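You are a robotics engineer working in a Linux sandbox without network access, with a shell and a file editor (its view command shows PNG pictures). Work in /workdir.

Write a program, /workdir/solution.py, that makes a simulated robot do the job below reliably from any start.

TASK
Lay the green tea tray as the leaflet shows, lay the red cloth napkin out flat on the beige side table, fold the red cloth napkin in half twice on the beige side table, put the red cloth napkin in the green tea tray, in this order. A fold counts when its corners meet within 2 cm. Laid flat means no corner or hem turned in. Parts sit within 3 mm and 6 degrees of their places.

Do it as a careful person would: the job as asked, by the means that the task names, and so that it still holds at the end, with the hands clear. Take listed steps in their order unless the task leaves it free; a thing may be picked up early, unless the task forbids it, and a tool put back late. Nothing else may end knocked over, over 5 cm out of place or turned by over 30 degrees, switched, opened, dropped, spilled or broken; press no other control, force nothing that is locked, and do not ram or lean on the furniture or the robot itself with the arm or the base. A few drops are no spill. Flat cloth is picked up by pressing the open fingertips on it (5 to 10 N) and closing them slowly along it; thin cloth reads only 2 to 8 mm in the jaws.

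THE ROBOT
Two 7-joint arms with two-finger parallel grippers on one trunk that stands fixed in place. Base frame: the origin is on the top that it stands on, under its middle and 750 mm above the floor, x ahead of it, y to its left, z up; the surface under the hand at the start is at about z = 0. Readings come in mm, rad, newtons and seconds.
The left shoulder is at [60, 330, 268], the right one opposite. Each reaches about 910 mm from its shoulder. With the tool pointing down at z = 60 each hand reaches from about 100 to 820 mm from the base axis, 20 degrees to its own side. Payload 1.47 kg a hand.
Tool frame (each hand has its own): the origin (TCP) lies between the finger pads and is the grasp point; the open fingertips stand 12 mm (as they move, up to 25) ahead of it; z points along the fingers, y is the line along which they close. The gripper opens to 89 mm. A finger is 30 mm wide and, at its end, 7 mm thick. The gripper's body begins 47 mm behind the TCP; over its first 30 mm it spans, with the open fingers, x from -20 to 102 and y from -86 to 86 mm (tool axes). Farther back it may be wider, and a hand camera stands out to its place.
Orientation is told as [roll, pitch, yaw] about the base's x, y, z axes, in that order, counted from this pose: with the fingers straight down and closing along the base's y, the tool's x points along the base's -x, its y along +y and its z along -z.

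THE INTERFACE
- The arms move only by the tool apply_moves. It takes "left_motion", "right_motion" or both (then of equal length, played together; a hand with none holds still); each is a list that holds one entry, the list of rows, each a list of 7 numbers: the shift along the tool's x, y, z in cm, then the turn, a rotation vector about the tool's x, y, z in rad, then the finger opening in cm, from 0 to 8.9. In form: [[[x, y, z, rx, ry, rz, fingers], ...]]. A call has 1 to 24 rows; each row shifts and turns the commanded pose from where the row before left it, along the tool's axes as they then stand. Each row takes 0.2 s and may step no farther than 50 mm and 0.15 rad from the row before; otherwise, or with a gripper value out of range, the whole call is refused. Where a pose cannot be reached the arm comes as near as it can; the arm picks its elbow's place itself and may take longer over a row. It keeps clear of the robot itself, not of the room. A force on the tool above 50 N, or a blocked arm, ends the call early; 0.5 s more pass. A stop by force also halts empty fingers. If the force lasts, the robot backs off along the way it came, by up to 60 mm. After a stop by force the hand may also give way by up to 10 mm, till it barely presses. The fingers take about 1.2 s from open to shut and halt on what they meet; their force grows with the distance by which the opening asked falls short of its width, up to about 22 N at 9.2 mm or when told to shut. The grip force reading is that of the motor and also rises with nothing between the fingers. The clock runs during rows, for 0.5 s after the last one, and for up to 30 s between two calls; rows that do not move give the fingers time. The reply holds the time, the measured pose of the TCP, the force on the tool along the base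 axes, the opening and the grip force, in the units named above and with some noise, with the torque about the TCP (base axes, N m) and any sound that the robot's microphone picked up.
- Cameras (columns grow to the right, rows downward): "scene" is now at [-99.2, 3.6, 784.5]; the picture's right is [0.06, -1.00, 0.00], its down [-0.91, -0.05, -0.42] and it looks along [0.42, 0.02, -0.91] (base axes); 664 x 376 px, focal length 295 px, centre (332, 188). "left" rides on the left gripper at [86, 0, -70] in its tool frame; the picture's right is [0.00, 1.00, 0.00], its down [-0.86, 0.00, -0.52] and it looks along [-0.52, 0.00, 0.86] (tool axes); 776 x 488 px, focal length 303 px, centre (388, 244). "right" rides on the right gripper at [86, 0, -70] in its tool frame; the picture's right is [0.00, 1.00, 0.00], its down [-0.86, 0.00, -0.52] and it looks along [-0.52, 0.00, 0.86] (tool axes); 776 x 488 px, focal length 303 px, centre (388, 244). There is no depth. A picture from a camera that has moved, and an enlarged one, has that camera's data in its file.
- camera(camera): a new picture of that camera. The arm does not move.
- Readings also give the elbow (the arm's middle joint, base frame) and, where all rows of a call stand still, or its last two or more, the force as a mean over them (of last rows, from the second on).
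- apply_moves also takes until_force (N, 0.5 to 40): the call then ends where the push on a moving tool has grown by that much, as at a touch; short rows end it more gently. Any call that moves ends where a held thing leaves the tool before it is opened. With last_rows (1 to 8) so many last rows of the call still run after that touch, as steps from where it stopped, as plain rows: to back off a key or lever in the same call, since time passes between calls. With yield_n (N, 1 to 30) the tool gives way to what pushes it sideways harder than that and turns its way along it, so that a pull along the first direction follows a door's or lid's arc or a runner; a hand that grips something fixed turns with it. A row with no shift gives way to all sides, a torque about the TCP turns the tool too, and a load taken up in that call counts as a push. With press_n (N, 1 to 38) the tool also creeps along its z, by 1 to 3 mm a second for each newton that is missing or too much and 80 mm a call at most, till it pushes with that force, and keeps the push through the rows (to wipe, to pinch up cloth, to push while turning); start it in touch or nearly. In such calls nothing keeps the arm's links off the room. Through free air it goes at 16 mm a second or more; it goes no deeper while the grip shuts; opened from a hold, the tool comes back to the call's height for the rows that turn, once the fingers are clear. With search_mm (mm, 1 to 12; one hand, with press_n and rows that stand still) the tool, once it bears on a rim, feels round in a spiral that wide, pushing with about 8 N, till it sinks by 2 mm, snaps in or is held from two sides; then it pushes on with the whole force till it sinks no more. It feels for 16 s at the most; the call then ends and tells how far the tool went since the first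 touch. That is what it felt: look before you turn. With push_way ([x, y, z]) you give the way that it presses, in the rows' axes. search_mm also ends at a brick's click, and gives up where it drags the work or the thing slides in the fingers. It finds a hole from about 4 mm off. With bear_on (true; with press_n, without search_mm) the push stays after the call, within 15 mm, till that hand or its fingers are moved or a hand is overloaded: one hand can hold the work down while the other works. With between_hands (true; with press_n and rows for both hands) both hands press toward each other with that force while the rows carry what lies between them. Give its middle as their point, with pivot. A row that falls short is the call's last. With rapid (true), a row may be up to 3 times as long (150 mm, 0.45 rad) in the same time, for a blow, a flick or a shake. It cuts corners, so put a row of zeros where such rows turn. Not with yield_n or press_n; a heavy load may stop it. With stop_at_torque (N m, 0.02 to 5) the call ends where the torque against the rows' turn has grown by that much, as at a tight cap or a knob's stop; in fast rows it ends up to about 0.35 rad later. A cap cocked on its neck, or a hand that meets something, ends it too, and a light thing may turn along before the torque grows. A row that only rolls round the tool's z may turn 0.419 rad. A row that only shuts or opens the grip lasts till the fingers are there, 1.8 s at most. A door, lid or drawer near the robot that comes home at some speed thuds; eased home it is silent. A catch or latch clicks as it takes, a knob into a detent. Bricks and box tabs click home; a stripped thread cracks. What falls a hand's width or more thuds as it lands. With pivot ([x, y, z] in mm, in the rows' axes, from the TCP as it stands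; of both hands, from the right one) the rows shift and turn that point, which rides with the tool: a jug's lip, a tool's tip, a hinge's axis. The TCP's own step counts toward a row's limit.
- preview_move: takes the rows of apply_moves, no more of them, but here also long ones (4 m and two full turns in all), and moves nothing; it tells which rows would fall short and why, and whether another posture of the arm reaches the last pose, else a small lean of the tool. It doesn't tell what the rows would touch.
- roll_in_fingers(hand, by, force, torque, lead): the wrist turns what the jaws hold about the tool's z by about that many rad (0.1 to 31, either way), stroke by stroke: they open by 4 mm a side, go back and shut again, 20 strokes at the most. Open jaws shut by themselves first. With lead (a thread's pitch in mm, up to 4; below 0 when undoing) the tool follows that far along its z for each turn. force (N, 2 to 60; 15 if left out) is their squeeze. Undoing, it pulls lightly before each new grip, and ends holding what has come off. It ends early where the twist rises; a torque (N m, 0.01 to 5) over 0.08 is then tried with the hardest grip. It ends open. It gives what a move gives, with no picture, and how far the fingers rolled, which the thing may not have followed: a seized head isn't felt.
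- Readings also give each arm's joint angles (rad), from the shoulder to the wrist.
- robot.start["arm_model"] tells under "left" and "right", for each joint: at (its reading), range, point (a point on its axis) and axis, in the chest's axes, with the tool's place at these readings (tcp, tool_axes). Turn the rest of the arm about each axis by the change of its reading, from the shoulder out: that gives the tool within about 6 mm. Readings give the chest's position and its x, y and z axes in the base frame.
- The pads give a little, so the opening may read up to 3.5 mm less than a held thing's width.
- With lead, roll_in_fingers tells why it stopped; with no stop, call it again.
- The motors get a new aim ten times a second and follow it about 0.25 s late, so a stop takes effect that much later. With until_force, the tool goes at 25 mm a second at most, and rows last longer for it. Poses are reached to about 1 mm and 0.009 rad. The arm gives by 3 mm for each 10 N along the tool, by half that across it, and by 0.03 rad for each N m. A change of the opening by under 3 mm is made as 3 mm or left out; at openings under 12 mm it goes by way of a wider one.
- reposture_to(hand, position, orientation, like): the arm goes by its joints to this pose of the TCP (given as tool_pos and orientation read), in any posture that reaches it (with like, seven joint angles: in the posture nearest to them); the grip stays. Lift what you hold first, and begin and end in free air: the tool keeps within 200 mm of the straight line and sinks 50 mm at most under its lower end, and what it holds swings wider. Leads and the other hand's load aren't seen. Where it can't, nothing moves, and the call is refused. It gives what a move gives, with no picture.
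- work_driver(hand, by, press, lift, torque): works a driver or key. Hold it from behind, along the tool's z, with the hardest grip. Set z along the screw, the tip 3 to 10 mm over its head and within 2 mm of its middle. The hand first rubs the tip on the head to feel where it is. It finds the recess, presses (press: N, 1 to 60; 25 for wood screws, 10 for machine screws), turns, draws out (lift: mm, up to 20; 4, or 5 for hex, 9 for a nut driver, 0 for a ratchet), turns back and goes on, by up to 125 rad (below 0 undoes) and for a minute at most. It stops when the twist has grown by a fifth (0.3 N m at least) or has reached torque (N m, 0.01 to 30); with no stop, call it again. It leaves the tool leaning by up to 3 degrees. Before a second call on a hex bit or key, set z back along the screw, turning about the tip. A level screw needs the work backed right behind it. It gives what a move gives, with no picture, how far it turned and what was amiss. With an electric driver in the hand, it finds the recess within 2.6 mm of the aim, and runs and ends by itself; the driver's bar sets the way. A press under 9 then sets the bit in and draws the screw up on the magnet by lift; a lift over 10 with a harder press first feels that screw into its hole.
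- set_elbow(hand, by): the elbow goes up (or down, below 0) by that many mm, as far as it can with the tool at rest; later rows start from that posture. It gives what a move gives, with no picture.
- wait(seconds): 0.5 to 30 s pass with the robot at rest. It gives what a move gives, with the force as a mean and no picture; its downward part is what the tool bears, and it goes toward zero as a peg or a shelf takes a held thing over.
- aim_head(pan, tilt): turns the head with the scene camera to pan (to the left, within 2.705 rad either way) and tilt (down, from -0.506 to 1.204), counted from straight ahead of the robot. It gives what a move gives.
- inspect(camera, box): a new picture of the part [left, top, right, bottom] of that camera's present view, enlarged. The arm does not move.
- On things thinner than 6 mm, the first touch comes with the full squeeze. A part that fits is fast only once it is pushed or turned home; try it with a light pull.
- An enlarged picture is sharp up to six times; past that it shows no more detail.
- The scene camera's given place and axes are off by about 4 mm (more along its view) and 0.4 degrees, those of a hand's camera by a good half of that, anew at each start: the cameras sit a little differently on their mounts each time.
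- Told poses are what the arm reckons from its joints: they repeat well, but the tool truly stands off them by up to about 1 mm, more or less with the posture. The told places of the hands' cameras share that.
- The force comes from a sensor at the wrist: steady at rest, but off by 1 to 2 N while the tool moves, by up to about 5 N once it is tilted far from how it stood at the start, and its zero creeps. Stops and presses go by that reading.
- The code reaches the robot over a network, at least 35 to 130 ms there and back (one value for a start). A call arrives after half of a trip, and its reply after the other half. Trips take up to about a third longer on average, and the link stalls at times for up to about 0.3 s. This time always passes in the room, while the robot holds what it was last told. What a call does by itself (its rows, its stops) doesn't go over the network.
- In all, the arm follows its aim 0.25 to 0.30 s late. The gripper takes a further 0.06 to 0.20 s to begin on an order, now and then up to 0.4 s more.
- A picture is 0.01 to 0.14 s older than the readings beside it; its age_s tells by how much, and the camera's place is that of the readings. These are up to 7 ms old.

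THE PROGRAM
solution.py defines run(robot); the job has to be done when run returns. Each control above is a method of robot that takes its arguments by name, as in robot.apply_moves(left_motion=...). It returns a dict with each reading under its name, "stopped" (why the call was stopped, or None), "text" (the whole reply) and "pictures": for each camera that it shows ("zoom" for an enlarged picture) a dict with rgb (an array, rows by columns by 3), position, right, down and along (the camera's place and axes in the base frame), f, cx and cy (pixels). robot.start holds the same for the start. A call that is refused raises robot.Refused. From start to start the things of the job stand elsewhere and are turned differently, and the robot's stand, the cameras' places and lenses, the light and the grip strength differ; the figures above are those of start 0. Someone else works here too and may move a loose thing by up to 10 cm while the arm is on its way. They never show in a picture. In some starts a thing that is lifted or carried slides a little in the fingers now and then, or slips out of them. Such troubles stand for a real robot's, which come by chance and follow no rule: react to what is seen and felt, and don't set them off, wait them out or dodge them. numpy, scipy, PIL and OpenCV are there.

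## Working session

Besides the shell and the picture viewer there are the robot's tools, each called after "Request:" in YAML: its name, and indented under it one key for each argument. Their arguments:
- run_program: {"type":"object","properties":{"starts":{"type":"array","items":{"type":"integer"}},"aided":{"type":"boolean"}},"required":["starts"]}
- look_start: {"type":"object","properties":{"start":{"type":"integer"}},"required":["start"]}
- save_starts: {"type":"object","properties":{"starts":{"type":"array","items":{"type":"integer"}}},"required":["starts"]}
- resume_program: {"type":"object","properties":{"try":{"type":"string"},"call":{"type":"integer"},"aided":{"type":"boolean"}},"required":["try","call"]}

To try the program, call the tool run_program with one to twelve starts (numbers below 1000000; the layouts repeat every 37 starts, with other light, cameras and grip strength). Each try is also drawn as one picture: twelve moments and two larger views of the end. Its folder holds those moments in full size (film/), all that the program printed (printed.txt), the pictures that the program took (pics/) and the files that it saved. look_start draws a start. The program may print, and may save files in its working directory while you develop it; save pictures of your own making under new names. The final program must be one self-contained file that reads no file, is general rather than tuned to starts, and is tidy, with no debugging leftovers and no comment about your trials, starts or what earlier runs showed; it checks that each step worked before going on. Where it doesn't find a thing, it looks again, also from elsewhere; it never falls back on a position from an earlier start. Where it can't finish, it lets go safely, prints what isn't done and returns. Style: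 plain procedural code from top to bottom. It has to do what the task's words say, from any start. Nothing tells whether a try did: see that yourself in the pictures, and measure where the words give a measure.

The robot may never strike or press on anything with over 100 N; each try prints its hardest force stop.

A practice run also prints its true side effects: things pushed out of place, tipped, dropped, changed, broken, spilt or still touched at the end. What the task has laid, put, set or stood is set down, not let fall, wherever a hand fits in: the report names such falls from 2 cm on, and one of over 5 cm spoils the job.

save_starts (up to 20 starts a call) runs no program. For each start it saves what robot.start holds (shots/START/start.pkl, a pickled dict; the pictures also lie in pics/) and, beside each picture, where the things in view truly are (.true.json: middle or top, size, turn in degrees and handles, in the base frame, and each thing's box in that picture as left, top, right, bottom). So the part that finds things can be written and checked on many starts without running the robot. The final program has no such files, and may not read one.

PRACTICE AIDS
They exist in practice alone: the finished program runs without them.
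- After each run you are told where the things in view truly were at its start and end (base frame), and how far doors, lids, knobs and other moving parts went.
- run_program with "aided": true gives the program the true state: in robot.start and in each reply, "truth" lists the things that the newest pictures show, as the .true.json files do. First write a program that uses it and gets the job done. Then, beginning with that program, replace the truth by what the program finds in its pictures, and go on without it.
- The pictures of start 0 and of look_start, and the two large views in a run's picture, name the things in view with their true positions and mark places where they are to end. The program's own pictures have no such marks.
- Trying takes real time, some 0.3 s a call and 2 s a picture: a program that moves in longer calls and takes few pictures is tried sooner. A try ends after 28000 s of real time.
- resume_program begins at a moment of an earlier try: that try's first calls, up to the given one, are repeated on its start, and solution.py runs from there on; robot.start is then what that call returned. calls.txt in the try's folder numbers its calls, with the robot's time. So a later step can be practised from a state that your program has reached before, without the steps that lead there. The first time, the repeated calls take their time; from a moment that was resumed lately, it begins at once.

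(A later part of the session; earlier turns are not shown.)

```bash
cd /workdir; cat src/base.py src/napsee.py src/dev.py lib.py
```

```text
import time

import cv2
import numpy as np
from scipy import ndimage
from scipy.optimize import least_squares
from scipy.spatial.transform import Rotation

HANDS = ("left", "right")
SHOULDER = {"left": np.array([60.0, 330.0]), "right": np.array([60.0, -330.0])}
DOWN = np.diag([-1.0, 1.0, -1.0])
OPEN = 89.0
PARTS = {
    "pot": {"rims": ((27.0, 48.0), (25.0, 48.0)), "height": 48.0, "width": 54.0, "tips": 20.0, "sink": 0.0, "seat": 0.0},
    "lid": {"rims": ((28.0, 9.0),), "height": 30.0, "width": 16.0, "tips": 16.0, "sink": 7.0, "on": "pot", "seat": 41.0},
    "holder": {"rims": ((30.0, 15.0), (22.5, 15.0)), "height": 15.0, "width": 60.0, "tips": 8.5, "sink": 0.0, "seat": 0.0},
    "beaker": {"rims": ((27.8, 76.0), (25.5, 76.0)), "height": 76.0, "width": 55.0, "tips": 50.0, "sink": 11.0, "on": "holder", "seat": 5.0},
}
RING = ((36.55, 0.0), (34.25, 0.0))
RING_PITCH = 78.9
SPOKE = np.linspace(-6.0, 6.0, 97)
RING_AHEAD = 107.5
TRAY = (157.5, 125.0)
TRAY_FLOOR = 4.0
FOREARM = (78.0, 48.0)
SETTING = (("pot", 1), ("lid", 1), ("holder", 0), ("holder", 2), ("beaker", 0), ("beaker", 2))
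HOVER = 140.0
REACH = 670.0
SIDE = 315.0
MARGIN = 47.0
CELL = 1.5
TIP = 24.0
PRESS = 7.0
# Ways of laying hanging cloth down: the distance before the end and the height of the fingertips.
HANG = ((470, 440), (430, 400), (130, 100), (35, 25), (0, 8))
SPREAD = ((370, 308), (325, 274), (190, 148), (60, 26), (0, 7))
DIAGONAL = ((280, 245), (235, 205), (140, 110), (50, 26), (0, 7))
FOLD = ((260, 178), (215, 148), (130, 110), (50, 45), (20, 22), (0, 20))
now = {"wood": {}, "mount": {}, "parts": [], "laid": [], "cloth": []}


def rot(v):
    return Rotation.from_rotvec(v).as_matrix()


def rotvec(m):
    return Rotation.from_matrix(m).as_rotvec()


def wrap(a):
    return (a + np.pi) % (2 * np.pi) - np.pi


def unit(v):
    v = np.asarray(v, float)
    return v / (np.linalg.norm(v) + 1e-12)


def heading(a):
    return np.array([np.cos(a), np.sin(a)])


def at(xy, z):
    return np.array([xy[0], xy[1], z], float)


def pairs(items):
    return zip(items[:-1], items[1:])


def call(name, **args):
    reply = getattr(now["robot"], name)(**args)
    now["reply"] = {**now["reply"], **reply}
    return reply


def position(hand):
    return np.array(now["reply"][hand + "_tool_pos"], float)


def attitude(hand):
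    return Rotation.from_euler("xyz", now["reply"][hand + "_orientation"]).as_matrix() @ DOWN


def width(hand):
    return now["reply"][hand + "_gripper_width"]


def force(hand):
    return np.array(now["reply"][hand + "_wrist_force"], float)


def azimuth(hand, p):
    d = np.asarray(p)[:2] - SHOULDER[hand]
    return np.arctan2(d[1], d[0])


def tool(yaw, lean=(0.0, 0.0)):
    """Tool axes for a hand that points down, turned by yaw, then leant by a level rotation vector."""
    return rot([lean[0], lean[1], 0.0]) @ rot([0.0, 0.0, yaw]) @ DOWN


def lean_to(way, angle):
    """The lean that takes the wrist toward a direction."""
    return angle * heading(way + np.pi / 2)


def yaw_and_lean(hand):
    r = attitude(hand)
    axis = np.cross([0.0, 0.0, -1.0], r[:, 2])
    lean = unit(axis) * np.arccos(np.clip(-r[2, 2], -1, 1))
    level = rot(-lean) @ r
    return np.arctan2(-level[1, 0], -level[0, 0]), lean[:2]


def twist(hand, p, yaw):
    """How far the wrist is from its stop: both 0 and 2 pi are out of range."""
    return (azimuth(hand, p) - yaw) % (2 * np.pi)


def joints(hand):
    return np.array(now["reply"][hand + "_joint angles"], float)


def skeleton(hand, angles):
    """For given joint angles: a point on each joint's axis, the axes, and the tool's place and axes."""
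    model = now["arm"][hand]
    turned, shift, points, axes = np.eye(3), np.zeros(3), [], []
    for point, axis, change in zip(model["point"], model["axis"], np.asarray(angles) - model["at"]):
        points.append(turned @ point + shift)
        axes.append(turned @ axis)
        turn = rot(unit(axes[-1]) * change)
        turned, shift = turn @ turned, turn @ (shift - points[-1]) + points[-1]
    return np.array(points) + now["chest"], np.array(axes), turned @ model["tcp"] + shift + now["chest"], turned @ model["tool_axes"]


def plan(hand, stops):
    """Unwrapped states [x, y, z, yaw, lean x, lean y, opening], from the present one through the stops."""
    p = position(hand)
    yaw, lean = yaw_and_lean(hand)
    wrist = now["reply"][hand + "_joint angles"][6]
    w = np.pi + (wrist if hand == "right" else -wrist)
    yaw = azimuth(hand, p) - w + wrap(yaw - azimuth(hand, p) + w)
    states = [np.array([*p, yaw, *lean, now["grip"][hand]])]
    for stop in stops:
        s = states[-1].copy()
        s[:3] = stop.get("p", s[:3])
        if "yaw" in stop:
            s[3] = azimuth(hand, s) - twist(hand, s, stop["yaw"])
        s[3] += stop.get("turn", 0.0)
        s[4:6] = stop.get("lean", s[4:6])
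        s[6] = stop.get("grip", s[6])
        states.append(s)
    return states


def rows_for(hand, states):
    rows = []
    for a, b in pairs(states):
        ra, rb = tool(a[3], a[4:6]), tool(b[3], b[4:6])
        rows.append([*(ra.T @ (b[:3] - a[:3]) / 10), *rotvec(ra.T @ rb), b[6] / 10])
    return [[float(v) for v in row] for row in rows]


def move(paths, step=45.0, **options):
    """Move one hand or both through lists of stops (dicts of p, yaw, lean, grip, step, rows)."""
    plans = {h: plan(h, stops) for h, stops in paths.items()}
    tracks = {h: [plans[h][0]] for h in plans}
    for k in range(max(len(s) for s in paths.values())):
        count = 1
        for h, stops in paths.items():
            if k < len(stops):
                d = plans[h][k + 1] - plans[h][k]
                turn = np.hypot(d[3], np.linalg.norm(d[4:6]))
                count = max(count, np.linalg.norm(d[:3]) / stops[k].get("step", step), turn / 0.14, stops[k].get("rows", 1))
        count = int(np.ceil(count - 1e-6))
        for h in plans:
            a, b = plans[h][min(k, len(paths[h]))], plans[h][min(k + 1, len(paths[h]))]
            tracks[h] += [a + (b - a) * (i + 1) / count for i in range(count)]
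    rows = {h: rows_for(h, tracks[h]) for h in plans}
    total = len(next(iter(rows.values())))
    for i in range(0, total, 24):
        reply = call("apply_moves", **{h + "_motion": [rows[h][i:i + 24]] for h in rows}, **options)
        for h in rows:
            now["grip"][h] = float(tracks[h][min(i + 24, total)][6])
        if reply["stopped"]:
            break
    return reply


def go(hand, step=45.0, options=None, **stop):
    return move({hand: [stop]}, step, **(options or {}))


def picture(camera):
    return as_mounted(camera, call("camera", camera=camera)["pictures"][camera])


def as_mounted(camera, pic):
    return remounted({**pic, "camera": camera}, now["mount"].get(camera, np.zeros(6)))


def project(pic, points):
    d = np.asarray(points, float) - pic["position"]
    depth = np.maximum(d @ pic["along"], 1e-3)
    return np.stack([pic["cx"] + pic["f"] * (d @ pic["right"]) / depth, pic["cy"] + pic["f"] * (d @ pic["down"]) / depth], -1)


def rays(pic, pixels):
    pixels = np.asarray(pixels, float)
    u, v = (pixels[..., :1] - pic["cx"]) / pic["f"], (pixels[..., 1:] - pic["cy"]) / pic["f"]
    return u * pic["right"] + v * pic["down"] + pic["along"]


def on_plane(pic, pixels, z=0.0):
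    d = rays(pic, pixels)
    return pic["position"] + d * ((z - pic["position"][2]) / d[..., 2:])


def zoom(camera, pic, points, margin=8):
    uv = project(pic, points)
    h, w = pic["rgb"].shape[:2]
    lo, hi = np.maximum(uv.min(0) - margin, 0), np.minimum(uv.max(0) + margin, [w, h])
    return as_mounted(camera, call("inspect", camera=camera, box=[int(v) for v in (*lo, *hi)])["pictures"]["zoom"])


def begin(robot):
    now.update(robot=robot, reply=robot.start, arm=robot.start["arm_model"], chest=np.array(robot.start["chest position"], float))
    now["grip"] = {h: OPEN if width(h) > 85 else (0.0 if robot.start[h + "_grip_force"] > 5 else width(h)) for h in HANDS}


# ---------------------------------------------------------------- seeing the napkin

def cloth_layers(pic, grid):
    """Redness, yellowness and sight of each cell of a level grid; what the dark fingers cover counts as unseen."""
    values, seen = sample(pic, grid, tints(pic))
    fingers = (values[..., 0] < 4.0) & (values[..., 1] < 0.3) & (values[..., 1] > -0.2)
    fingers = cv2.morphologyEx(fingers.astype(np.uint8), cv2.MORPH_OPEN, disc(4))
    return values[..., 1], values[..., 2], seen & ~cv2.dilate(fingers, disc(4)).astype(bool)


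def shape_of(grid, red, yellow, seen):
    """The napkin on a grid: its patch, stripes, outline, middle and share of its full area. None if it is not there."""
    strong = seen & (red > 0.5)
    if strong.sum() * CELL ** 2 < 1500:
        return None
    patch = cv2.morphologyEx((seen & (red > 0.48 * np.percentile(red[strong], 70))).astype(np.uint8), cv2.MORPH_CLOSE, disc(4))
    patch = ndimage.binary_fill_holes(blobs(cv2.morphologyEx(patch, cv2.MORPH_OPEN, disc(1)))[0])
    plain, bright = np.percentile(yellow[patch], [40, 96])
    border = max(cv2.findContours(patch.astype(np.uint8), cv2.RETR_EXTERNAL, cv2.CHAIN_APPROX_NONE)[0], key=len)[:, 0, ::-1]
    hidden = ~ndimage.binary_erosion(seen, disc(3))[tuple(border.T)]
    return {"origin": grid[0, 0, :2], "patch": patch.astype(np.float32), "stripes": np.clip((yellow - plain) / (bright - plain), 0, 1) * patch,
            "outline": grid[tuple(border.T)][:, :2], "hidden": hidden, "middle": grid[patch][:, :2].mean(0), "share": patch.sum() * (CELL / SIDE) ** 2}


def read(shape, layer, points):
    """A layer of a shape at points of the table."""
    cells = (np.asarray(points) - shape["origin"]) / CELL
    return ndimage.map_coordinates(shape[layer], np.moveaxis(cells, -1, 0), order=1)


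def in_frame(origin, way, along, across):
    """Points given along a direction and to the left of it."""
    return origin + np.asarray(along, float)[..., None] * heading(way) + np.asarray(across, float)[..., None] * heading(way + np.pi / 2)


def squareness(shape, tip, way):
    """How much a tip looks like a corner that lies flat: a right angle with its two stripes at their distance (0 to 1)."""
    best, run, shifts = 0.0, np.arange(10.0, 62.0, 4.0), np.arange(-4.0, 4.1, 2.0)[:, None]
    for turn in (-0.12, -0.06, 0.0, 0.06, 0.12):
        edge = way + turn - np.pi / 4
        stripes = min(read(shape, "stripes", in_frame(tip, edge, *uv)).mean(-1).max() for uv in ((MARGIN + shifts, run), (run, MARGIN + shifts)))
        inside, outside = (read(shape, "patch", [in_frame(tip, edge, run, d), in_frame(tip, edge, d, run)]).mean() for d in (5.0, -6.0))
        best = max(best, min(stripes / 0.6, 1.0) * inside * (1 - outside))
    return best


def tips_of(shape):
    """The outline's tips, each with its place, the way into the cloth, its angle and how much it is a flat corner."""
    outline, angles = shape["outline"], np.arange(72) * np.pi / 36
    spokes = heading(angles).T
    cover = np.mean([read(shape, "patch", outline[:, None] + r * spokes) for r in (14.0, 24.0, 34.0)], 0)
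    opening = cover.mean(1) * 2 * np.pi
    tips = []
    for i in np.argsort(opening):
        if opening[i] < 2.35 and not shape["hidden"][i] and all(np.linalg.norm(outline[i] - t["p"]) > 40 for t in tips):
            way = np.arctan2(*(cover[i] @ spokes)[::-1])
            near = outline[np.linalg.norm(outline - outline[i], axis=1) < 6]
            p = near[np.argsort(near @ heading(way))[:3]].mean(0) - 2 * heading(way)
            tips.append({"p": p, "way": way, "angle": opening[i], "square": squareness(shape, p, way)})
    return tips


def find_stripe(shape, start, way, span=22.0, swing=0.3):
    """The stripe that runs into the cloth near a point of its rim: where it meets the rim, and its direction. Or None."""
    shifts, run = np.arange(-span, span + 0.1, 0.5), np.arange(8.0, 80.0, 2.0)
    turns = np.arange(-swing, swing + 0.01, 0.02)
    score = np.array([read(shape, "stripes", in_frame(start, way + t, run, shifts[:, None])).mean(1) for t in turns])
    t, s = np.unravel_index(ndimage.gaussian_filter(score, (1, 2)).argmax(), score.shape)
    way, steps = way + turns[t], np.arange(-30.0, 30.0, 0.5)
    start = in_frame(start, way, 0.0, shifts[s])
    covered = read(shape, "patch", in_frame(start, way, steps[:, None], [-12, -8, 8, 12])).mean(1)
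    if score[t, s] < 0.5 or covered[0] > 0.3 or covered[-1] < 0.7:
        return None
    return in_frame(start, way, 30.0 - 0.5 * covered.sum(), 0.0), way


def box_of(shape):
    """The rectangle that fits the outline: its middle, the direction of its long side, its sides and how full it is."""
    centre, sides, angle = cv2.minAreaRect(shape["outline"].astype(np.float32))
    way = np.radians(angle) + (np.pi / 2 if sides[1] > sides[0] else 0.0)
    return np.array(centre), way, np.array(sorted(sides)[::-1]), shape["share"] * SIDE ** 2 / np.prod(sides)


def rim_of(shape):
    """The outline in steps of 3 mm: points, the ways into the cloth, and how far it strays from a straight line there."""
    closed = ndimage.gaussian_filter1d(shape["outline"], 2.0, axis=0, mode="wrap")
    run = np.r_[0, np.cumsum(np.linalg.norm(np.diff(closed, axis=0), axis=1))]
    points = np.column_stack([np.interp(np.arange(0, run[-1], 3.0), run, c) for c in closed.T])
    near = np.stack([np.roll(points, -k, 0) for k in range(-7, 8)], 1)
    ways = np.arctan2(*(near[:, -3:].mean(1) - near[:, :3].mean(1)).T[::-1]) + np.pi / 2
    if read(shape, "patch", points + 6 * heading(ways).T).mean() < 0.5:
        points, near, ways = points[::-1], near[::-1], ways[::-1] + np.pi
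    return points, ways, np.ptp((near * heading(ways).T[:, None]).sum(-1), axis=1)


def hems_of(shape):
    """The stretches of the outline that are hems, known by the stripe that runs beside them; each as points and ways in."""
    points, ways, stray = rim_of(shape)
    depths, along = np.arange(6.0, 55.0, 1.5), np.arange(-22.0, 23.0, 4.0)
    found = np.zeros(len(points), bool)
    for i in np.flatnonzero(stray < 5.0):
        lines = np.max([read(shape, "stripes", in_frame(points[i], ways[i], depths[:, None] + t * along, along)).mean(1) for t in (-0.15, 0, 0.15)], 0)
        found[i] = lines[depths > 39].max() > 0.5 and lines[depths < 33].max() < 0.45
    first = np.argmax(stray)
    points, ways, found = (np.roll(v, -first, 0) for v in (points, ways, found))
    hems = []
    for i in np.flatnonzero(found):
        if hems and i - hems[-1][-1] < 22 and abs(wrap(ways[i] - ways[hems[-1][-1]])) < 0.5:
            hems[-1].append(i)
        else:
            hems.append([i])
    return [{"points": points[h], "ways": ways[h]} for h in hems if len(h) > 2]

def truth(name):
    return [t for t in now["reply"].get("truth", []) if name in t["name"]]


def box3(c, r, z0, z1):
    return [[c[0] + a, c[1] + b, z] for a in (-r, r) for b in (-r, r) for z in (z0, z1)]


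def say(tag, hand):
    r = now["reply"]
    print(tag, "t", r["clock"], hand[0], r[hand + "_tool_pos"], r[hand + "_orientation"], "F", r[hand + "_wrist_force"], "w", width(hand), r[hand + "_grip_force"], r["stopped"] or "")


def nap(tag=""):
    t = truth("napkin")
    if not t:
        print(tag, "napkin not seen"); return None
    t = t[0]
    print(tag, "nap", np.array(t["own_corners"]).astype(int).tolist(), "top", t["top_z"], "open", t["lies_open"], {k: v for k, v in t.items() if k not in ("name", "centre", "corners", "top_z", "own_corners", "lies_open", "box")})
    return np.array(t["own_corners"])


def keep(name, pic, **more):
    import pickle
    pickle.dump(dict(pic=pic, truth=now["reply"].get("truth"), reply={k: v for k, v in now["reply"].items() if k != "pictures"}, **more), open(name + ".pkl", "wb"))
    return pic


def note(*a):
    np.set_printoptions(precision=2, suppress=True, linewidth=200)
    with open("log.txt", "a") as f:
        print(round(now["reply"]["clock"]), *[round(float(x), 2) if isinstance(x, (float, np.floating)) else x for x in a], file=f)


def check(kind, foot, extra):
    t = [t for t in now["reply"].get("truth", []) if t["name"].endswith(kind)]
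    if t:
        t = min(t, key=lambda t: np.linalg.norm(np.array(t["centre"][:2]) - foot[:2]))
        note("  true", kind, foot, "err", foot[:2] - t["centre"][:2], t["foot_top_z"], "tilt", t["tilt"], extra)


def check_held(hand, kind, offset):
    keep(f"held_{kind}_{round(now['reply']['clock'])}", picture(hand), offset=offset)
    check(kind, position(hand) + attitude(hand) @ offset, "held")


_call = call


def call(name, **args):
    r = _call(name, **args)
    if r.get("stopped") and "as much as was asked" not in r["stopped"]:
        note("STOP", name, r["stopped"])
    odd = [l for l in r["text"].split("\n") if not l.startswith(("clock", "left_", "right_", "chest", "head pan", "left joints", "right joints")) and not any(w in l for w in ("hardest press", "stops so far", "as much as was asked", "stopped in row"))]
    if odd and name not in ("camera", "inspect") and odd != now.get("odd"):
        note("TEXT", name, odd)
        now["odd"] = odd
    if "left_elbow" in r:
        import json
        with open("joints.txt", "a") as f:
            print(json.dumps([name, r["clock"]] + [r[h + k] for h in HANDS for k in ("_tool_pos", "_orientation", "_joint angles", "_elbow", "_wrist_force", "_gripper_width")]), file=f)
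    return r


ARM = {'left': {'at': [0.4222, -0.42883, -0.11886, 2.28394, -0.05358, 1.28578, -2.81679], 'range': [[-3.05433, 3.05433], [-2.02458, 2.05949], [-3.05433, 3.05433], [-0.05236, 3.15905], [-3.05433, 3.05433], [-1.65806, 3.10669], [-3.05433, 3.05433]], 'point': [[60.0, 330.0, 0.0], [60.0, 330.0, 0.0], [-51.1, 379.9, 266.5], [-5.4, 366.2, 288.2], [327.6, 256.9, 265.6], [327.6, 256.9, 265.6], [399.4, 232.5, 168.5]], 'axis': [[0.0, 0.0, -1.0], [0.4098, 0.9122, 0.0], [0.3793, -0.1704, -0.9094], [0.3086, 0.9499, -0.0493], [-0.9079, 0.3096, 0.2827], [0.3233, 0.9463, 0.0021], [0.0008, -0.0025, 1.0]], 'slides': [False, False, False, False, False, False, False], 'tcp': [399.3, 232.9, 18.7], 'tool_axes': [[-1.0, 0.0044, 0.0008], [0.0044, 1.0, 0.0025], [-0.0008, 0.0025, -1.0]]}, 'right': {'at': [0.89658, -0.35483, -0.25552, 2.15094, -0.08849, 1.33745, -2.46423], 'range': [[-3.05433, 3.05433], [-2.02458, 2.05949], [-3.05433, 3.05433], [-0.05236, 3.15905], [-3.05433, 3.05433], [-1.65806, 3.10669], [-3.05433, 3.05433]], 'point': [[60.0, -330.0, 0.0], [60.0, -330.0, 0.0], [-3.6, -409.5, 274.8], [36.5, -380.6, 292.4], [314.5, -166.0, 287.8], [314.5, -166.0, 287.8], [373.5, -118.4, 190.6]], 'axis': [[0.0, 0.0, 1.0], [-0.7812, 0.6243, 0.0], [-0.2169, -0.2714, 0.9377], [-0.6078, 0.7892, 0.0878], [0.7578, 0.6095, -0.2328], [-0.6264, 0.7795, 0.0019], [-0.0024, 0.0005, -1.0]], 'slides': [False, False, False, False, False, False, False], 'tcp': [373.1, -118.3, 40.8], 'tool_axes': [[-1.0, 0.0005, 0.0024], [0.0005, 1.0, 0.0005], [-0.0024, 0.0005, -1.0]]}}


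def resume(robot, tray):
    now.update(robot=robot, reply=robot.start, arm=ARM, chest=np.array([0.0, 0.0, 268.0]))
    if "left_tool_pos" not in robot.start:
        call("wait", seconds=0.5)
    now["grip"] = {h: OPEN if width(h) > 85 else (0.0 if width(h) < 9 else width(h)) for h in HANDS}
    now["table"] = np.array([tray[0] - 415.0, tray[1] - 260]), np.array([tray[0] + 362.0, tray[1] + 915])
    now["row"] = np.array([tray[0] + 107.5, tray[1], 0.0])
    now["laid"] = [{"kind": k, "ring": r, "foot": seat(k, r), "off": np.zeros(2)} for k, r in SETTING]


def top_view(name, centre, half=300):
    pic = keep(name, zoom("scene", picture("scene"), box3(centre, half, 0, 20)))
    return nap(name)

def tag(name):
    return "%04d_%s" % (now["reply"]["clock"], name)


def state(name):
    t = truth("napkin")
    if t:
        t = t[0]
        c = np.array(t["own_corners"])
        d = lambda i, j: int(np.linalg.norm(c[i] - c[j]))
        note("  ==", name, "open", t["lies_open"], "top", t["top_z"], c.astype(int).tolist(), "sides", [d(0, 1), d(1, 2), d(2, 3), d(3, 0)], "diag", [d(0, 2), d(1, 3)])


def saw(pic, shape):
    keep(tag("view"), pic, shape={**shape, "patch": shape["patch"].astype(bool), "stripes": shape["stripes"].astype(np.float16)})
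    state("view")
    note("  saw", round(shape["share"], 3), box_of(shape)[2], round(box_of(shape)[3], 3), len(now.get("folds", [])), [(t["p"].astype(int).tolist(), int(np.degrees(t["angle"])), round(float(t["square"]), 1)) for t in tips_of(shape)])


def film(name):
    keep(tag(name), picture("scene"))
    state(name)


def leaves(name, way):
    keep(tag(name), picture("scene"))
    t = truth("napkin")
    if t:
        c = np.array(t[0]["own_corners"])
        d = c[:, :2] - fingertips("right")[:2]
        note("  ==", name, "along", (d @ heading(way)).round().astype(int), "across", (d @ heading(way + np.pi / 2)).round().astype(int), "z", c[:, 2].astype(int), "tips z", [round(fingertips(h)[2]) for h in HANDS], "w", [width(h) for h in HANDS])


T0 = time.time()


def time_check():
    if time.time() - T0 > LIMIT * 60:
        raise RuntimeError("time is up")
```

```bash
cd /workdir; cat src/arm.py src/fold.py; cat util.py views.py
```

```text
# ---------------------------------------------------------------- the arms in the room

def tips_ahead(gap):
    """How far the fingertips stand ahead of the TCP at an opening."""
    return 25.7 - 55.0 * (1 - np.sqrt(1 - ((gap / 2 - 8) / 55.0) ** 2))


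def reach(hand, p):
    return np.linalg.norm(np.asarray(p)[:2] - SHOULDER[hand])


def reach_at(z):
    """How far from its shoulder a hand that points down reaches at a height."""
    return 76.0 + np.sqrt(649.0 ** 2 - (z - 21.0) ** 2)


def turnable(hand, p, yaw, margin=0.3):
    return margin < twist(hand, p, yaw) < 2 * np.pi - margin


def wrist_travel(hand, p, yaw):
    return abs(twist(hand, p, yaw) - twist(hand, position(hand), yaw_and_lean(hand)[0]))


def easy_yaw(hand, p, wish=None):
    """A yaw at p that the wrist can take: near a wish if there is one, and with little turning."""
    yaws = [y for y in np.arange(-np.pi, np.pi, 0.05) if turnable(hand, p, y, 0.5)]
    return min(yaws, key=lambda y: (0 if wish is None else abs(wrap(y - wish))) + 0.1 * wrist_travel(hand, p, y))


def follow(hand, angles, p, axes, swing=0.0):
    """The least change of the joints toward a nearby pose, with a swing of the elbow that leaves the tool alone."""
    points, pivots, tcp, tool_axes = skeleton(hand, angles)
    jacobian = np.vstack([np.cross(pivots, tcp - points).T / 300, pivots.T])
    idle = np.linalg.svd(jacobian)[2][-1]
    sideways = np.cross(pivots[:3], points[3] - points[:3]).T @ idle[:3] @ np.cross([0, 0, 1], tcp - points[0])
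    error = np.r_[(p - tcp) / 300, rotvec(axes @ tool_axes.T)]
    return angles + np.linalg.pinv(jacobian, 0.02) @ error + swing * np.sign(sideways) * idle


def ease(hand, angles):
    """How well an arm stands: its forearm off the side wall, its elbow upright and its joints off their stops."""
    points, pivots, tcp, _ = skeleton(hand, angles)
    wall = now["table"][1][1] - (points[3][1] + FOREARM[0] * pivots[3][1] + FOREARM[1])
    aside = (points[3] - points[0])[:2] @ heading(azimuth(hand, tcp) + np.pi / 2)
    return min(wall, 25.0) - 0.05 * abs(aside) - 4 * abs(angles[2]) - 100 * max(abs(angles[6]) - 2.95, 0)


def mind_elbow(hand, stops, enough=20.0, sway=None):
    """Before a move: swing the elbow to where the whole way through the stops is easiest. Returns how easy it then is."""
    track = []
    for a, b in pairs(plan(hand, stops)):
        track += list(np.linspace(a, b, int(max(np.linalg.norm(b[:3] - a[:3]) / 50, abs(b[3] - a[3]) / 0.3)) + 2)[1:])

    def merit(angles):
        values = []
        for s in track:
            angles = follow(hand, angles, s[:3], tool(s[3], s[4:6]))
            values.append(ease(hand, angles))
        return min(values)

    start = joints(hand)
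    _, _, p, axes = skeleton(hand, start)
    sway = sway or 4 + 0.15 * max(p[2] - 80, 0)
    choices = [(merit(start) + 4, None)]
    for swing in (-0.2, 0.2) if choices[0][0] < enough + 4 else ():
        angles = start
        for k in range(1, 9):
            angles = follow(hand, follow(hand, angles, p, axes, swing), p, axes)
            if np.linalg.norm(skeleton(hand, (start + angles) / 2)[2] - p) > sway or ease(hand, angles) < min(ease(hand, start), 5):
                break
            choices.append((merit(angles) - 0.2 * k, angles))
    angles = max(choices, key=lambda c: c[0])[1]
    note("elbow", hand, choices[0][0] - 4, max(c[0] for c in choices), position(hand), start, angles) if angles is not None or choices[0][0] < 12 else 0
    if angles is not None:
        call("reposture_to", hand=hand, position=position(hand).tolist(), orientation=now["reply"][hand + "_orientation"], like=angles.tolist())
    return merit(joints(hand))


def glide(paths, step=35.0):
    """Move one hand or both stop by stop, setting an elbow anew where the next stretches ask for it."""
    ahead = {h: stops + [{"p": at(stops[-1]["p"], max(stops[-1]["p"][2], 120.0))}] for h, stops in paths.items()}
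    for k in range(len(next(iter(paths.values())))):
        for _ in range(4):
            if min([mind_elbow(h, ahead[h][k:k + 3], enough=10.0, sway=5.0) for h in paths]) > 2:
                break
            if move({h: [{"p": 0.75 * position(h) + 0.25 * paths[h][k]["p"]}] for h in paths}, step)["stopped"]:
                return False
        if move({h: stops[k:k + 1] for h, stops in paths.items()}, step)["stopped"]:
            return False
    return True


def straighten(hand):
    """Bring an elbow that leans far to one side back over the arm."""
    angles = joints(hand)
    if abs(angles[2]) > 1.3 and abs(angles[1]) > 0.5:
        side = 1 if hand == "right" else -1
        spot = np.array([460.0, -260.0 * side, 440.0])
        wrist = 2.3 * np.sign(angles[6])
        yaw = wrap(azimuth(hand, spot) - np.pi - side * wrist)
        go(hand, p=at(position(hand), spot[2]))
        like = [side * azimuth(hand, spot), -0.2, 0.0, 1.7, 0.0, 1.6, wrist]
        call("reposture_to", hand=hand, position=spot.tolist(), orientation=[0.0, 0.0, float(yaw)], like=[float(v) for v in like])


def obstacles(but=None):
    """Everything that a hand might meet, as rows of x, y, radius and height."""
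    lo, hi = now["table"]
    rows = [(*p["foot"][:2], 31.0, p["foot"][2] + PARTS[p["kind"]]["height"]) for p in now["parts"] + now["laid"] if p is not but]
    rows += [(*xy, 8.0, 60.0) for xy in now["cloth"]]
    rows += [(hi[0] + 15, y, 15.0, 2000.0) for y in np.arange(lo[1], hi[1], 15)]
    rows += [(x, hi[1] + 15, 15.0, 2000.0) for x in np.arange(-100, hi[0], 15)]
    rows += [(*SHOULDER[h], 70.0, 330.0) for h in HANDS]
    if "row" in now:
        x, y = now["row"][:2]
        rows += [(x + 70 + 0.36 * z, y + d, 5.0, z + 25) for z in range(0, 260, 25) for d in range(-280, 290, 15)]
        rows += [(x - RING_AHEAD + a * TRAY[0], y + b * TRAY[1], 6.0, 20.0) for t in np.linspace(-1, 1, 25) for a, b in ((t, 1), (t, -1), (1, t), (-1, t))]
    return np.array(rows)


def room(p, yaw, gap, things, tilt=0.0):
    """The least level distance between a hand, upright or tilted toward its camera, and the things that reach up to it."""
    local = (things[:, :2] - p[:2]) @ tool(yaw)[:2, :2]
    boxes = ((-15, 15, gap / 2 + 9, -25), (-15, 15, gap / 2 + 22, 10), (-14, 14, 89, 35), (-40, 40, 54, 45), (0, 106, 48, 52), (-60, 0, 30, 76))
    least = 100.0
    for back, front, half, above in boxes:
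        tall = things[:, 3] > p[2] + above - tilt * front
        dx = np.maximum(back + tilt * above - local[tall, 0], local[tall, 0] - front - tilt * (above + 30))
        dy = abs(local[tall, 1]) - half
        distance = np.hypot(np.maximum(dx, 0), np.maximum(dy, 0)) + np.minimum(np.maximum(dx, dy), 0)
        least = np.min(distance - things[tall, 2], initial=least)
    return least


def roomy_yaw(hand, p, gap, things, tilt=0.0):
    yaws = [y for y in np.arange(-np.pi, np.pi, 0.1) if turnable(hand, p, y, 0.4)]
    return max(yaws, key=lambda y: min(room(p, y, gap, things, tilt), 25.0) - 1.5 * wrist_travel(hand, p, y))


def route(hand, p, yaw, **stop):
    """Stops on the way to a pose; near the walls and the leaflet the hand draws back and does its turning in the open."""
    here, things = position(hand), obstacles()
    things = things[things[:, 3] > min(here[2], p[2]) + 42]
    direct = [dict(stop, p=p, yaw=yaw)]
    a, b = plan(hand, direct)
    rooms = [room(s[:3], s[3], OPEN, things) for s in np.linspace(a, b, 16)]
    if min(rooms) > min(rooms[0] - 3, rooms[-1] - 3, 20):
        return direct
    hi = now["table"][1]
    x_most = min(hi[0] - 190, now["row"][0] - 80 if "row" in now else hi[0])
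    opens = [np.clip(q, [290, -2000, 0], [x_most if q[1] < hi[1] - 480 else hi[0] - 190, hi[1] - 160, 2000]) for q in (here, p)]
    opens[0][0] = opens[1][0] = min(opens[0][0], opens[1][0])
    return [{"p": opens[0]}, dict(stop, p=opens[1], turn=b[3] - a[3]), {"p": p}]


def travel(hand, p, yaw, then=(), **stop):
    """Go through free air to a pose, with the elbow set for the way there and for the stops that are to follow."""
    stop.setdefault("lean", (0.0, 0.0))
    for _ in range(3):
        mind_elbow(hand, route(hand, p, yaw, **stop) + list(then))
        before = width(hand)
        move({hand: route(hand, p, yaw, **stop)})
        if np.linalg.norm(position(hand) - p) < 6 or ("grip" not in stop and width(hand) < before - 3):
            return
        go(hand, p=position(hand) + at(60 * unit(SHOULDER[hand] + [300, 0] - position(hand)[:2]), 30), step=20)
    raise RuntimeError(f"the {hand} arm is held up on its way")


def rise(hand, z):
    if position(hand)[2] < z - 3:
        if position(hand)[2] > 80:
            mind_elbow(hand, [{"p": at(position(hand), z)}], enough=10.0)
        go(hand, p=at(position(hand), z))


def park(hand):
    """Take a hand out of the other's way and out of the head camera's sight of the table's middle."""
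    spot = np.array([400.0, min(now["table"][1][1] - 190, 520.0), 320.0]) if hand == "left" else np.array([330.0, -470.0, 320.0])
    if np.linalg.norm(position(hand) - spot) > 10:
        rise(hand, HOVER)
        travel(hand, spot, easy_yaw(hand, spot))


def take_turn(hand):
    """Park the other hand, so that this one has the table to itself."""
    park("left" if hand == "right" else "right")

# ---------------------------------------------------------------- folding the napkin and putting it in the tray

def closer_stripe(hand, stripe, inset, yaw, gap):
    """Hover over the end of a stripe and find it again from there; None if it has gone."""
    shape = hover(hand, stripe[0] + inset * heading(stripe[1]), yaw, gap)
    return None if shape is None else find_stripe(shape, *stripe, 12.0, 0.12)


def fold_once(shape):
    """Pinch up both ends of the middle stripe, let the halves hang side by side and lay them down.

    Returns whether the napkin lay so that it could be tried.
    """
    middle, line, _, _ = box_of(shape)
    line = np.pi / 2 + wrap(4 * line) / 4
    sides, way, spots, holds = {"left": 1, "right": -1}, line - np.pi / 2, {}, {}
    stripes = {h: find_stripe(shape, middle + s * SIDE / 2 * heading(line), way - s * np.pi / 2) for h, s in sides.items()}
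    if any(s is None for s in stripes.values()) or not both_fit(*(p + 13 * heading(w) for p, w in stripes.values())):
        return False
    lane = find_lane(sides, 146.0, FOLD, 0.0, 0.3, (SIDE / 2, SIDE), work_spot())
    make_way(stripes["left"][0])
    for hand, side in sides.items():
        yaw = either_way(hand, stripes[hand][0], line, lane[1] - way, lane_ends(lane, side * 146.0))
        stripe = closer_stripe(hand, stripes[hand], 13.0, yaw, 38.0)
        if stripe is None:
            return True
        spots[hand], holds[hand] = stripe[0] + 13 * heading(stripe[1]) - 1.0 * heading(way), (side, yaw - way, 0.0)
    widths = pinch(spots, 38.0)
    for h in HANDS: keep(tag("fold1_" + h[0]), picture(h))
    if widths.min() < 1.7 or widths.max() > 6:
        unpinch(HANDS, 38.0)
        return True
    middle, way, half = held_line(sides, lane)
    if bear(holds, lifting(middle, way, half - 1, lane, half - 2)):
        half = stretch(320.0) / 2 - 3
        leaves("hang1", lane[1])
        if bear(holds, landing(lane, half)):
            leave(HANDS, lane[1])
            now["napkin"], now["folds"] = lane[0] - 75 * heading(lane[1]), [lane[1]]
            return True
    give_up_hold(HANDS)
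    return True


def folded_once(shape):
    _, _, (length, breadth), full = box_of(shape)
    return len(now["folds"]) == 1 and 303 < length < 326 and 143 < breadth < 163 and full > 0.945


def pinch_both_layers(hand, xy, across, gap):
    """Pinch the strip, again a little aside or wider where the ridge does not close up or has only one layer."""
    shifts = [0.0, -4.0, 4.0]
    for _ in range(3):
        held = pinch({hand: xy + shifts[0] * heading(across)}, gap)[0]
        if 2.15 < held < 6:
            return True
        unpinch([hand], gap, 0.0, 30.0)
        shifts, gap = (shifts[1:], gap) if held >= 6 else (shifts, gap + 8)
    return False


def fold_again(strip):
    """Pinch up the strip's middle, at its open edge and at its spine, and lay the halves down toward the tray.

    Returns whether the strip lay so that it could be tried.
    """
    middle, line, (_, breadth), _ = box_of(strip)
    way = wrap(2 * line + np.pi) / 2 - np.pi / 2
    inward, sides = way + np.pi / 2, {"left": 1, "right": -1}
    edge = find_stripe(strip, middle - breadth / 2 * heading(inward), inward)
    if edge is None or abs(inward) > 0.6 or min(slack(h, middle + s * 64 * heading(inward)) for h, s in sides.items()) < 0:
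        return False
    lane = find_lane(sides, 63.0, FOLD, -np.pi / 2, 0.3, (SIDE / 2, SIDE / 2), (400.0, max(now["row"][1] + 380, 30.0)), (0.15, 0.1))
    take_turn("right")
    yaws = {h: unwrapped(h, middle, inward + (s + 1) * np.pi / 2) for h, s in sides.items()}
    edge = closer_stripe("right", edge, 15.0, yaws["right"], 66.0)
    if edge is None or not pinch_both_layers("right", edge[0] + 15 * heading(edge[1]), way, 66.0):
        return True
    leaves("pinched", way)
    keep(tag("pinched_r"), picture("right"))
    open_end = fingertips("right")
    move({"right": [held_at(open_end, lean_to(way, 0.5))]})
    spine = open_end[:2] + max(breadth - 30, 122) * heading(edge[1])
    travel("left", at(spine - 110 * heading(way) + 25 * heading(inward), 140.0), yaws["left"], then=[{"p": at(spine, 27.0)}], grip=58.0)
    move({"left": [{"p": at(spine + 20 * heading(inward), 90.0)}, {"p": at(spine, 70.0)}]}, 12.0, until_force=6.0)
    keep(tag("spine_l"), picture("left"))
    holds = {h: (s, yaws[h] - way, -0.25 * s) for h, s in sides.items()}
    if pinch_both_layers("left", spine, way, 58.0):
        leaves("both", way)
        middle, way, half = held_line(sides, lane)
        if bear(holds, [(middle, way, half, 10.0)] + lifting(middle, way, half, lane, half)) and not leaves("hang2", lane[1]) and bear(holds, landing(lane, half)):
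            leaves("laid2", lane[1])
            part_hands(lane[1])
            now["napkin"], now["folds"] = lane[0] - 75 * heading(lane[1]), [lane[1] + np.pi / 2, lane[1]]
            return True
    glide({h: [{"p": at(position(h), min(position(h)[2], 60.0))}] for h in HANDS}, 25.0)
    part_hands(way)
    return True


def part_hands(way):
    """Let go with two hands that stand close together, and take them apart."""
    move({h: [{"grip": 22.0, "rows": 2}] for h in HANDS})
    move({h: [{"p": position(h) - 40 * attitude(h)[:, 2], "step": 12}, {"p": apart(h, 40.0) - 110 * attitude(h)[:, 2]}] for h in HANDS})
    go("left", p=position("left") + at(-150 * heading(way), 60), lean=(0.0, 0.0))


def folded_twice(shape):
    _, _, sides, full = box_of(shape)
    return len(now["folds"]) == 2 and 128 < sides[1] and sides[0] < 166 and full > 0.9


def front_of(shape):
    """The middle of the folded napkin's last fold, and the way that this side faces."""
    middle, line, _, _ = box_of(shape)
    way = now["folds"][1] + wrap(4 * (line - now["folds"][1])) / 4
    covered = read(shape, "patch", in_frame(middle, way, np.arange(0.0, 130.0, 0.5)[:, None], [-15, 0, 15]))
    return middle + 0.5 * covered.mean(1).sum() * heading(way), way


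def take_ridge(spot):
    """Close the right hand on the ridge that the last fold has left standing, lower each time that it comes up empty."""
    for height in (10.0, 5.0):
        move({"right": [{"p": at(spot, 70.0), "grip": 50.0}, {"p": at(spot, height + tips_ahead(20.0)), "step": 12}]})
        go("right", grip=14.0, rows=3)
        go("right", grip=6.0)
        go("right", grip=0.0)
        leaves("ridge", -np.pi / 2)
        if width("right") > 1.3:
            return True
    return False


def draw_into_tray(shape):
    """Take the napkin by the ridge of its last fold and draw it, low, over the tray's rim."""
    front, way = front_of(shape)
    take_turn("right")
    closer = hover("right", front - 8 * heading(way), way - np.pi / 2, 50.0)
    if closer is None or np.linalg.norm(front_of(closer)[0] - front) > 20:
        return
    spot = front - 8 * heading(way)
    into = now["row"][2] - np.pi / 2
    entry = in_frame(now["row"][:2], into, -TRAY[1] - 25, -140.0)
    pull = np.linalg.norm(entry - spot) / 3
    t = np.linspace(0, 1, 7)[1:, None]
    curve = (1 - t) ** 2 * ((1 + 2 * t) * spot + 3 * t * pull * heading(way)) + t ** 2 * ((3 - 2 * t) * entry - 3 * (1 - t) * pull * heading(into))
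    ways = [np.arctan2(*(b - a)[::-1]) for a, b in zip([spot, *curve], [*curve[1:], entry + 30 * heading(into)])]
    frames = [(p, w, 0.0, 40.0) for p, w in zip(curve, ways)] + [(entry + d * heading(into), into, 0.0, z) for d, z in ((60, 40), (200, 26), (235, 22))]
    holds = {"right": (0, unwrapped("right", spot, way - np.pi / 2) - way, 0.0)}
    if take_ridge(spot):
        bear(holds, frames, 15.0)
        turned = yaw_and_lean("right")[0] + np.pi / 2
        now["napkin"], now["folds"] = position("right")[:2] - 75 * heading(turned), [turned + np.pi / 2, turned]
    leave(["right"], into, 22.0, 0.0)


def in_tray(shape):
    return on_tray(shape["outline"], 2.0).all()


def do_napkin():
    """Look at the napkin and take the step that is due, until it lies folded in the tray."""
    now["napkin"] = np.mean(now["cloth"], 0) if now["cloth"] else work_spot()
    now["cloth"], now["folds"] = [], []
    for _ in range(40):
        time_check()
        shape = view_napkin()
        if in_tray(shape):
            return folded_twice(shape)
        if folded_twice(shape):
            note("CARRY")
            draw_into_tray(shape)
        elif not ((folded_once(shape) and not note("FOLD2") and fold_again(shape)) or (lies_flat(shape) and not note("FOLD1") and fold_once(shape))):
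            unfold(shape)
    return False
import json,cv2,numpy as np,pickle,glob
exec(open('/workdir/src/base.py').read())
exec(open('/workdir/src/see.py').read())
np.set_printoptions(precision=2,suppress=True,linewidth=170)
def load(png):
    p=json.load(open(png[:-4]+'.json'))
    p={k:(np.array(v) if isinstance(v,list) else v) for k,v in p.items()}
    p['camera']=png;p['rgb']=cv2.imread(png)[:,:,::-1].copy(); return p
def rect(pic,c,z,half,res):
    g=np.arange(-half,half+1e-6,res)
    X,Y=np.meshgrid(c[0]-g,c[1]-g,indexing='ij')
    uv=project(pic,np.stack([X,Y,np.full_like(X,z)],-1)).astype('f')
    return cv2.remap(pic['rgb'],uv[...,0]-.5,uv[...,1]-.5,cv2.INTER_LINEAR)
def save(name,im): cv2.imwrite('/workdir/v/'+name+'.png',np.ascontiguousarray(im[:,:,::-1]) if im.ndim==3 else im)
def grid(ims,cols):
    ims=list(ims)
    h=max(i.shape[0] for i in ims);w=max(i.shape[1] for i in ims)
    ims=[np.pad(i if i.ndim==3 else np.dstack([i]*3),((0,h-i.shape[0]),(0,w-i.shape[1]),(0,0))) for i in ims]
    while len(ims)%cols: ims.append(ims[0]*0)
    return np.vstack([np.hstack(ims[i:i+cols]) for i in range(0,len(ims),cols)])
def circ(c,r,z,n=90):
    a=np.linspace(0,2*np.pi,n); return np.stack([c[0]+r*np.cos(a),c[1]+r*np.sin(a),np.full(n,z)],-1)
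def draw(im,pic,P,col=(255,0,255),k=1):
    uv=(project(pic,P)*k-.5)*16
    cv2.polylines(im,[uv.astype(np.int32)],False,col,1,cv2.LINE_AA,4)
exec(open('/workdir/src/napsee.py').read())
def shape_pic(shape,half=250,res=1.0,d=None,rgb=None):
    c=shape['middle']; 
    if rgb is None:
        g=np.arange(-half,half,res); X,Y=np.meshgrid(c[0]-g,c[1]-g,indexing='ij'); P=np.dstack([X,Y])
        im=np.dstack([read(shape,'patch',P)*150+read(shape,'stripes',P)*100,read(shape,'stripes',P)*200,0*X]).astype(np.uint8)
    else: im=rgb.copy()
    px=lambda q:(int((half-(q[1]-c[1]))/res),int((half-(q[0]-c[0]))/res))
    for q,h in zip(shape['outline'],shape['hidden']):
        if h: cv2.circle(im,px(q),1,(0,0,255),-1)
    for h in hems_of(shape):
        for q in h['points']: cv2.circle(im,px(q),1,(0,0,255),-1)
        cv2.putText(im,f"{np.linalg.norm(h['points'][0]-h['points'][-1]):.0f}",px(h['points'].mean(0)-16*heading(h['ways'][0])+[-5,12]),0,.45,(0,0,0),1)
    for t in [t for t in tips_of(shape) if t['square']>0.55]:
        cv2.line(im,px(t['p']),px(t['p']+28*heading(t['way'])),(0,255,0),1); cv2.putText(im,f"{t['square']:.1f}",tuple(np.array(px(t['p']))+[-15,-4]),0,.45,(0,70,0) if rgb is not None else (0,255,0),1)
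    for i,p in enumerate(d['own_corners'] if d else []):
        cv2.circle(im,px(p),3,(0,255,255),1); cv2.putText(im,f'{i}:{int(p[2])}',tuple(np.array(px(p))+[4,10]),0,.4,(0,0,255),1)
    return im
from util import *
import sys,os
# views.py cols res dirs_or_files... : all napkin views of a run
cols,res=int(sys.argv[1]),float(sys.argv[2]); half=float(os.environ.get('HALF',230))
pats=sys.argv[3:] or [max(glob.glob('runs/*'),key=os.path.getmtime)]
ims=[]
for p in pats:
  for q in sorted(glob.glob(p)):
    for f in sorted(glob.glob(q+'/*_view.pkl')) if os.path.isdir(q) else [q]:
        d=pickle.load(open(f,'rb')); sh=d['shape']; sh={**sh,'patch':sh['patch'].astype('f'),'stripes':sh['stripes'].astype('f')}
        t=[t for t in d['truth'] or [] if 'napkin' in t['name']]; t=t[0] if t else None
        im=shape_pic(sh,half,res,t,rect(d['pic'],sh['middle'],2,half,res))
        cv2.putText(im,f"{f.split('_start')[-1][:-9]} {sh['share']:.2f}"+(f"/{t['lies_open']}" if t else ''),(3,12),0,.42,(160,0,160),1); ims.append(im)
save('a',grid(ims,cols))
```

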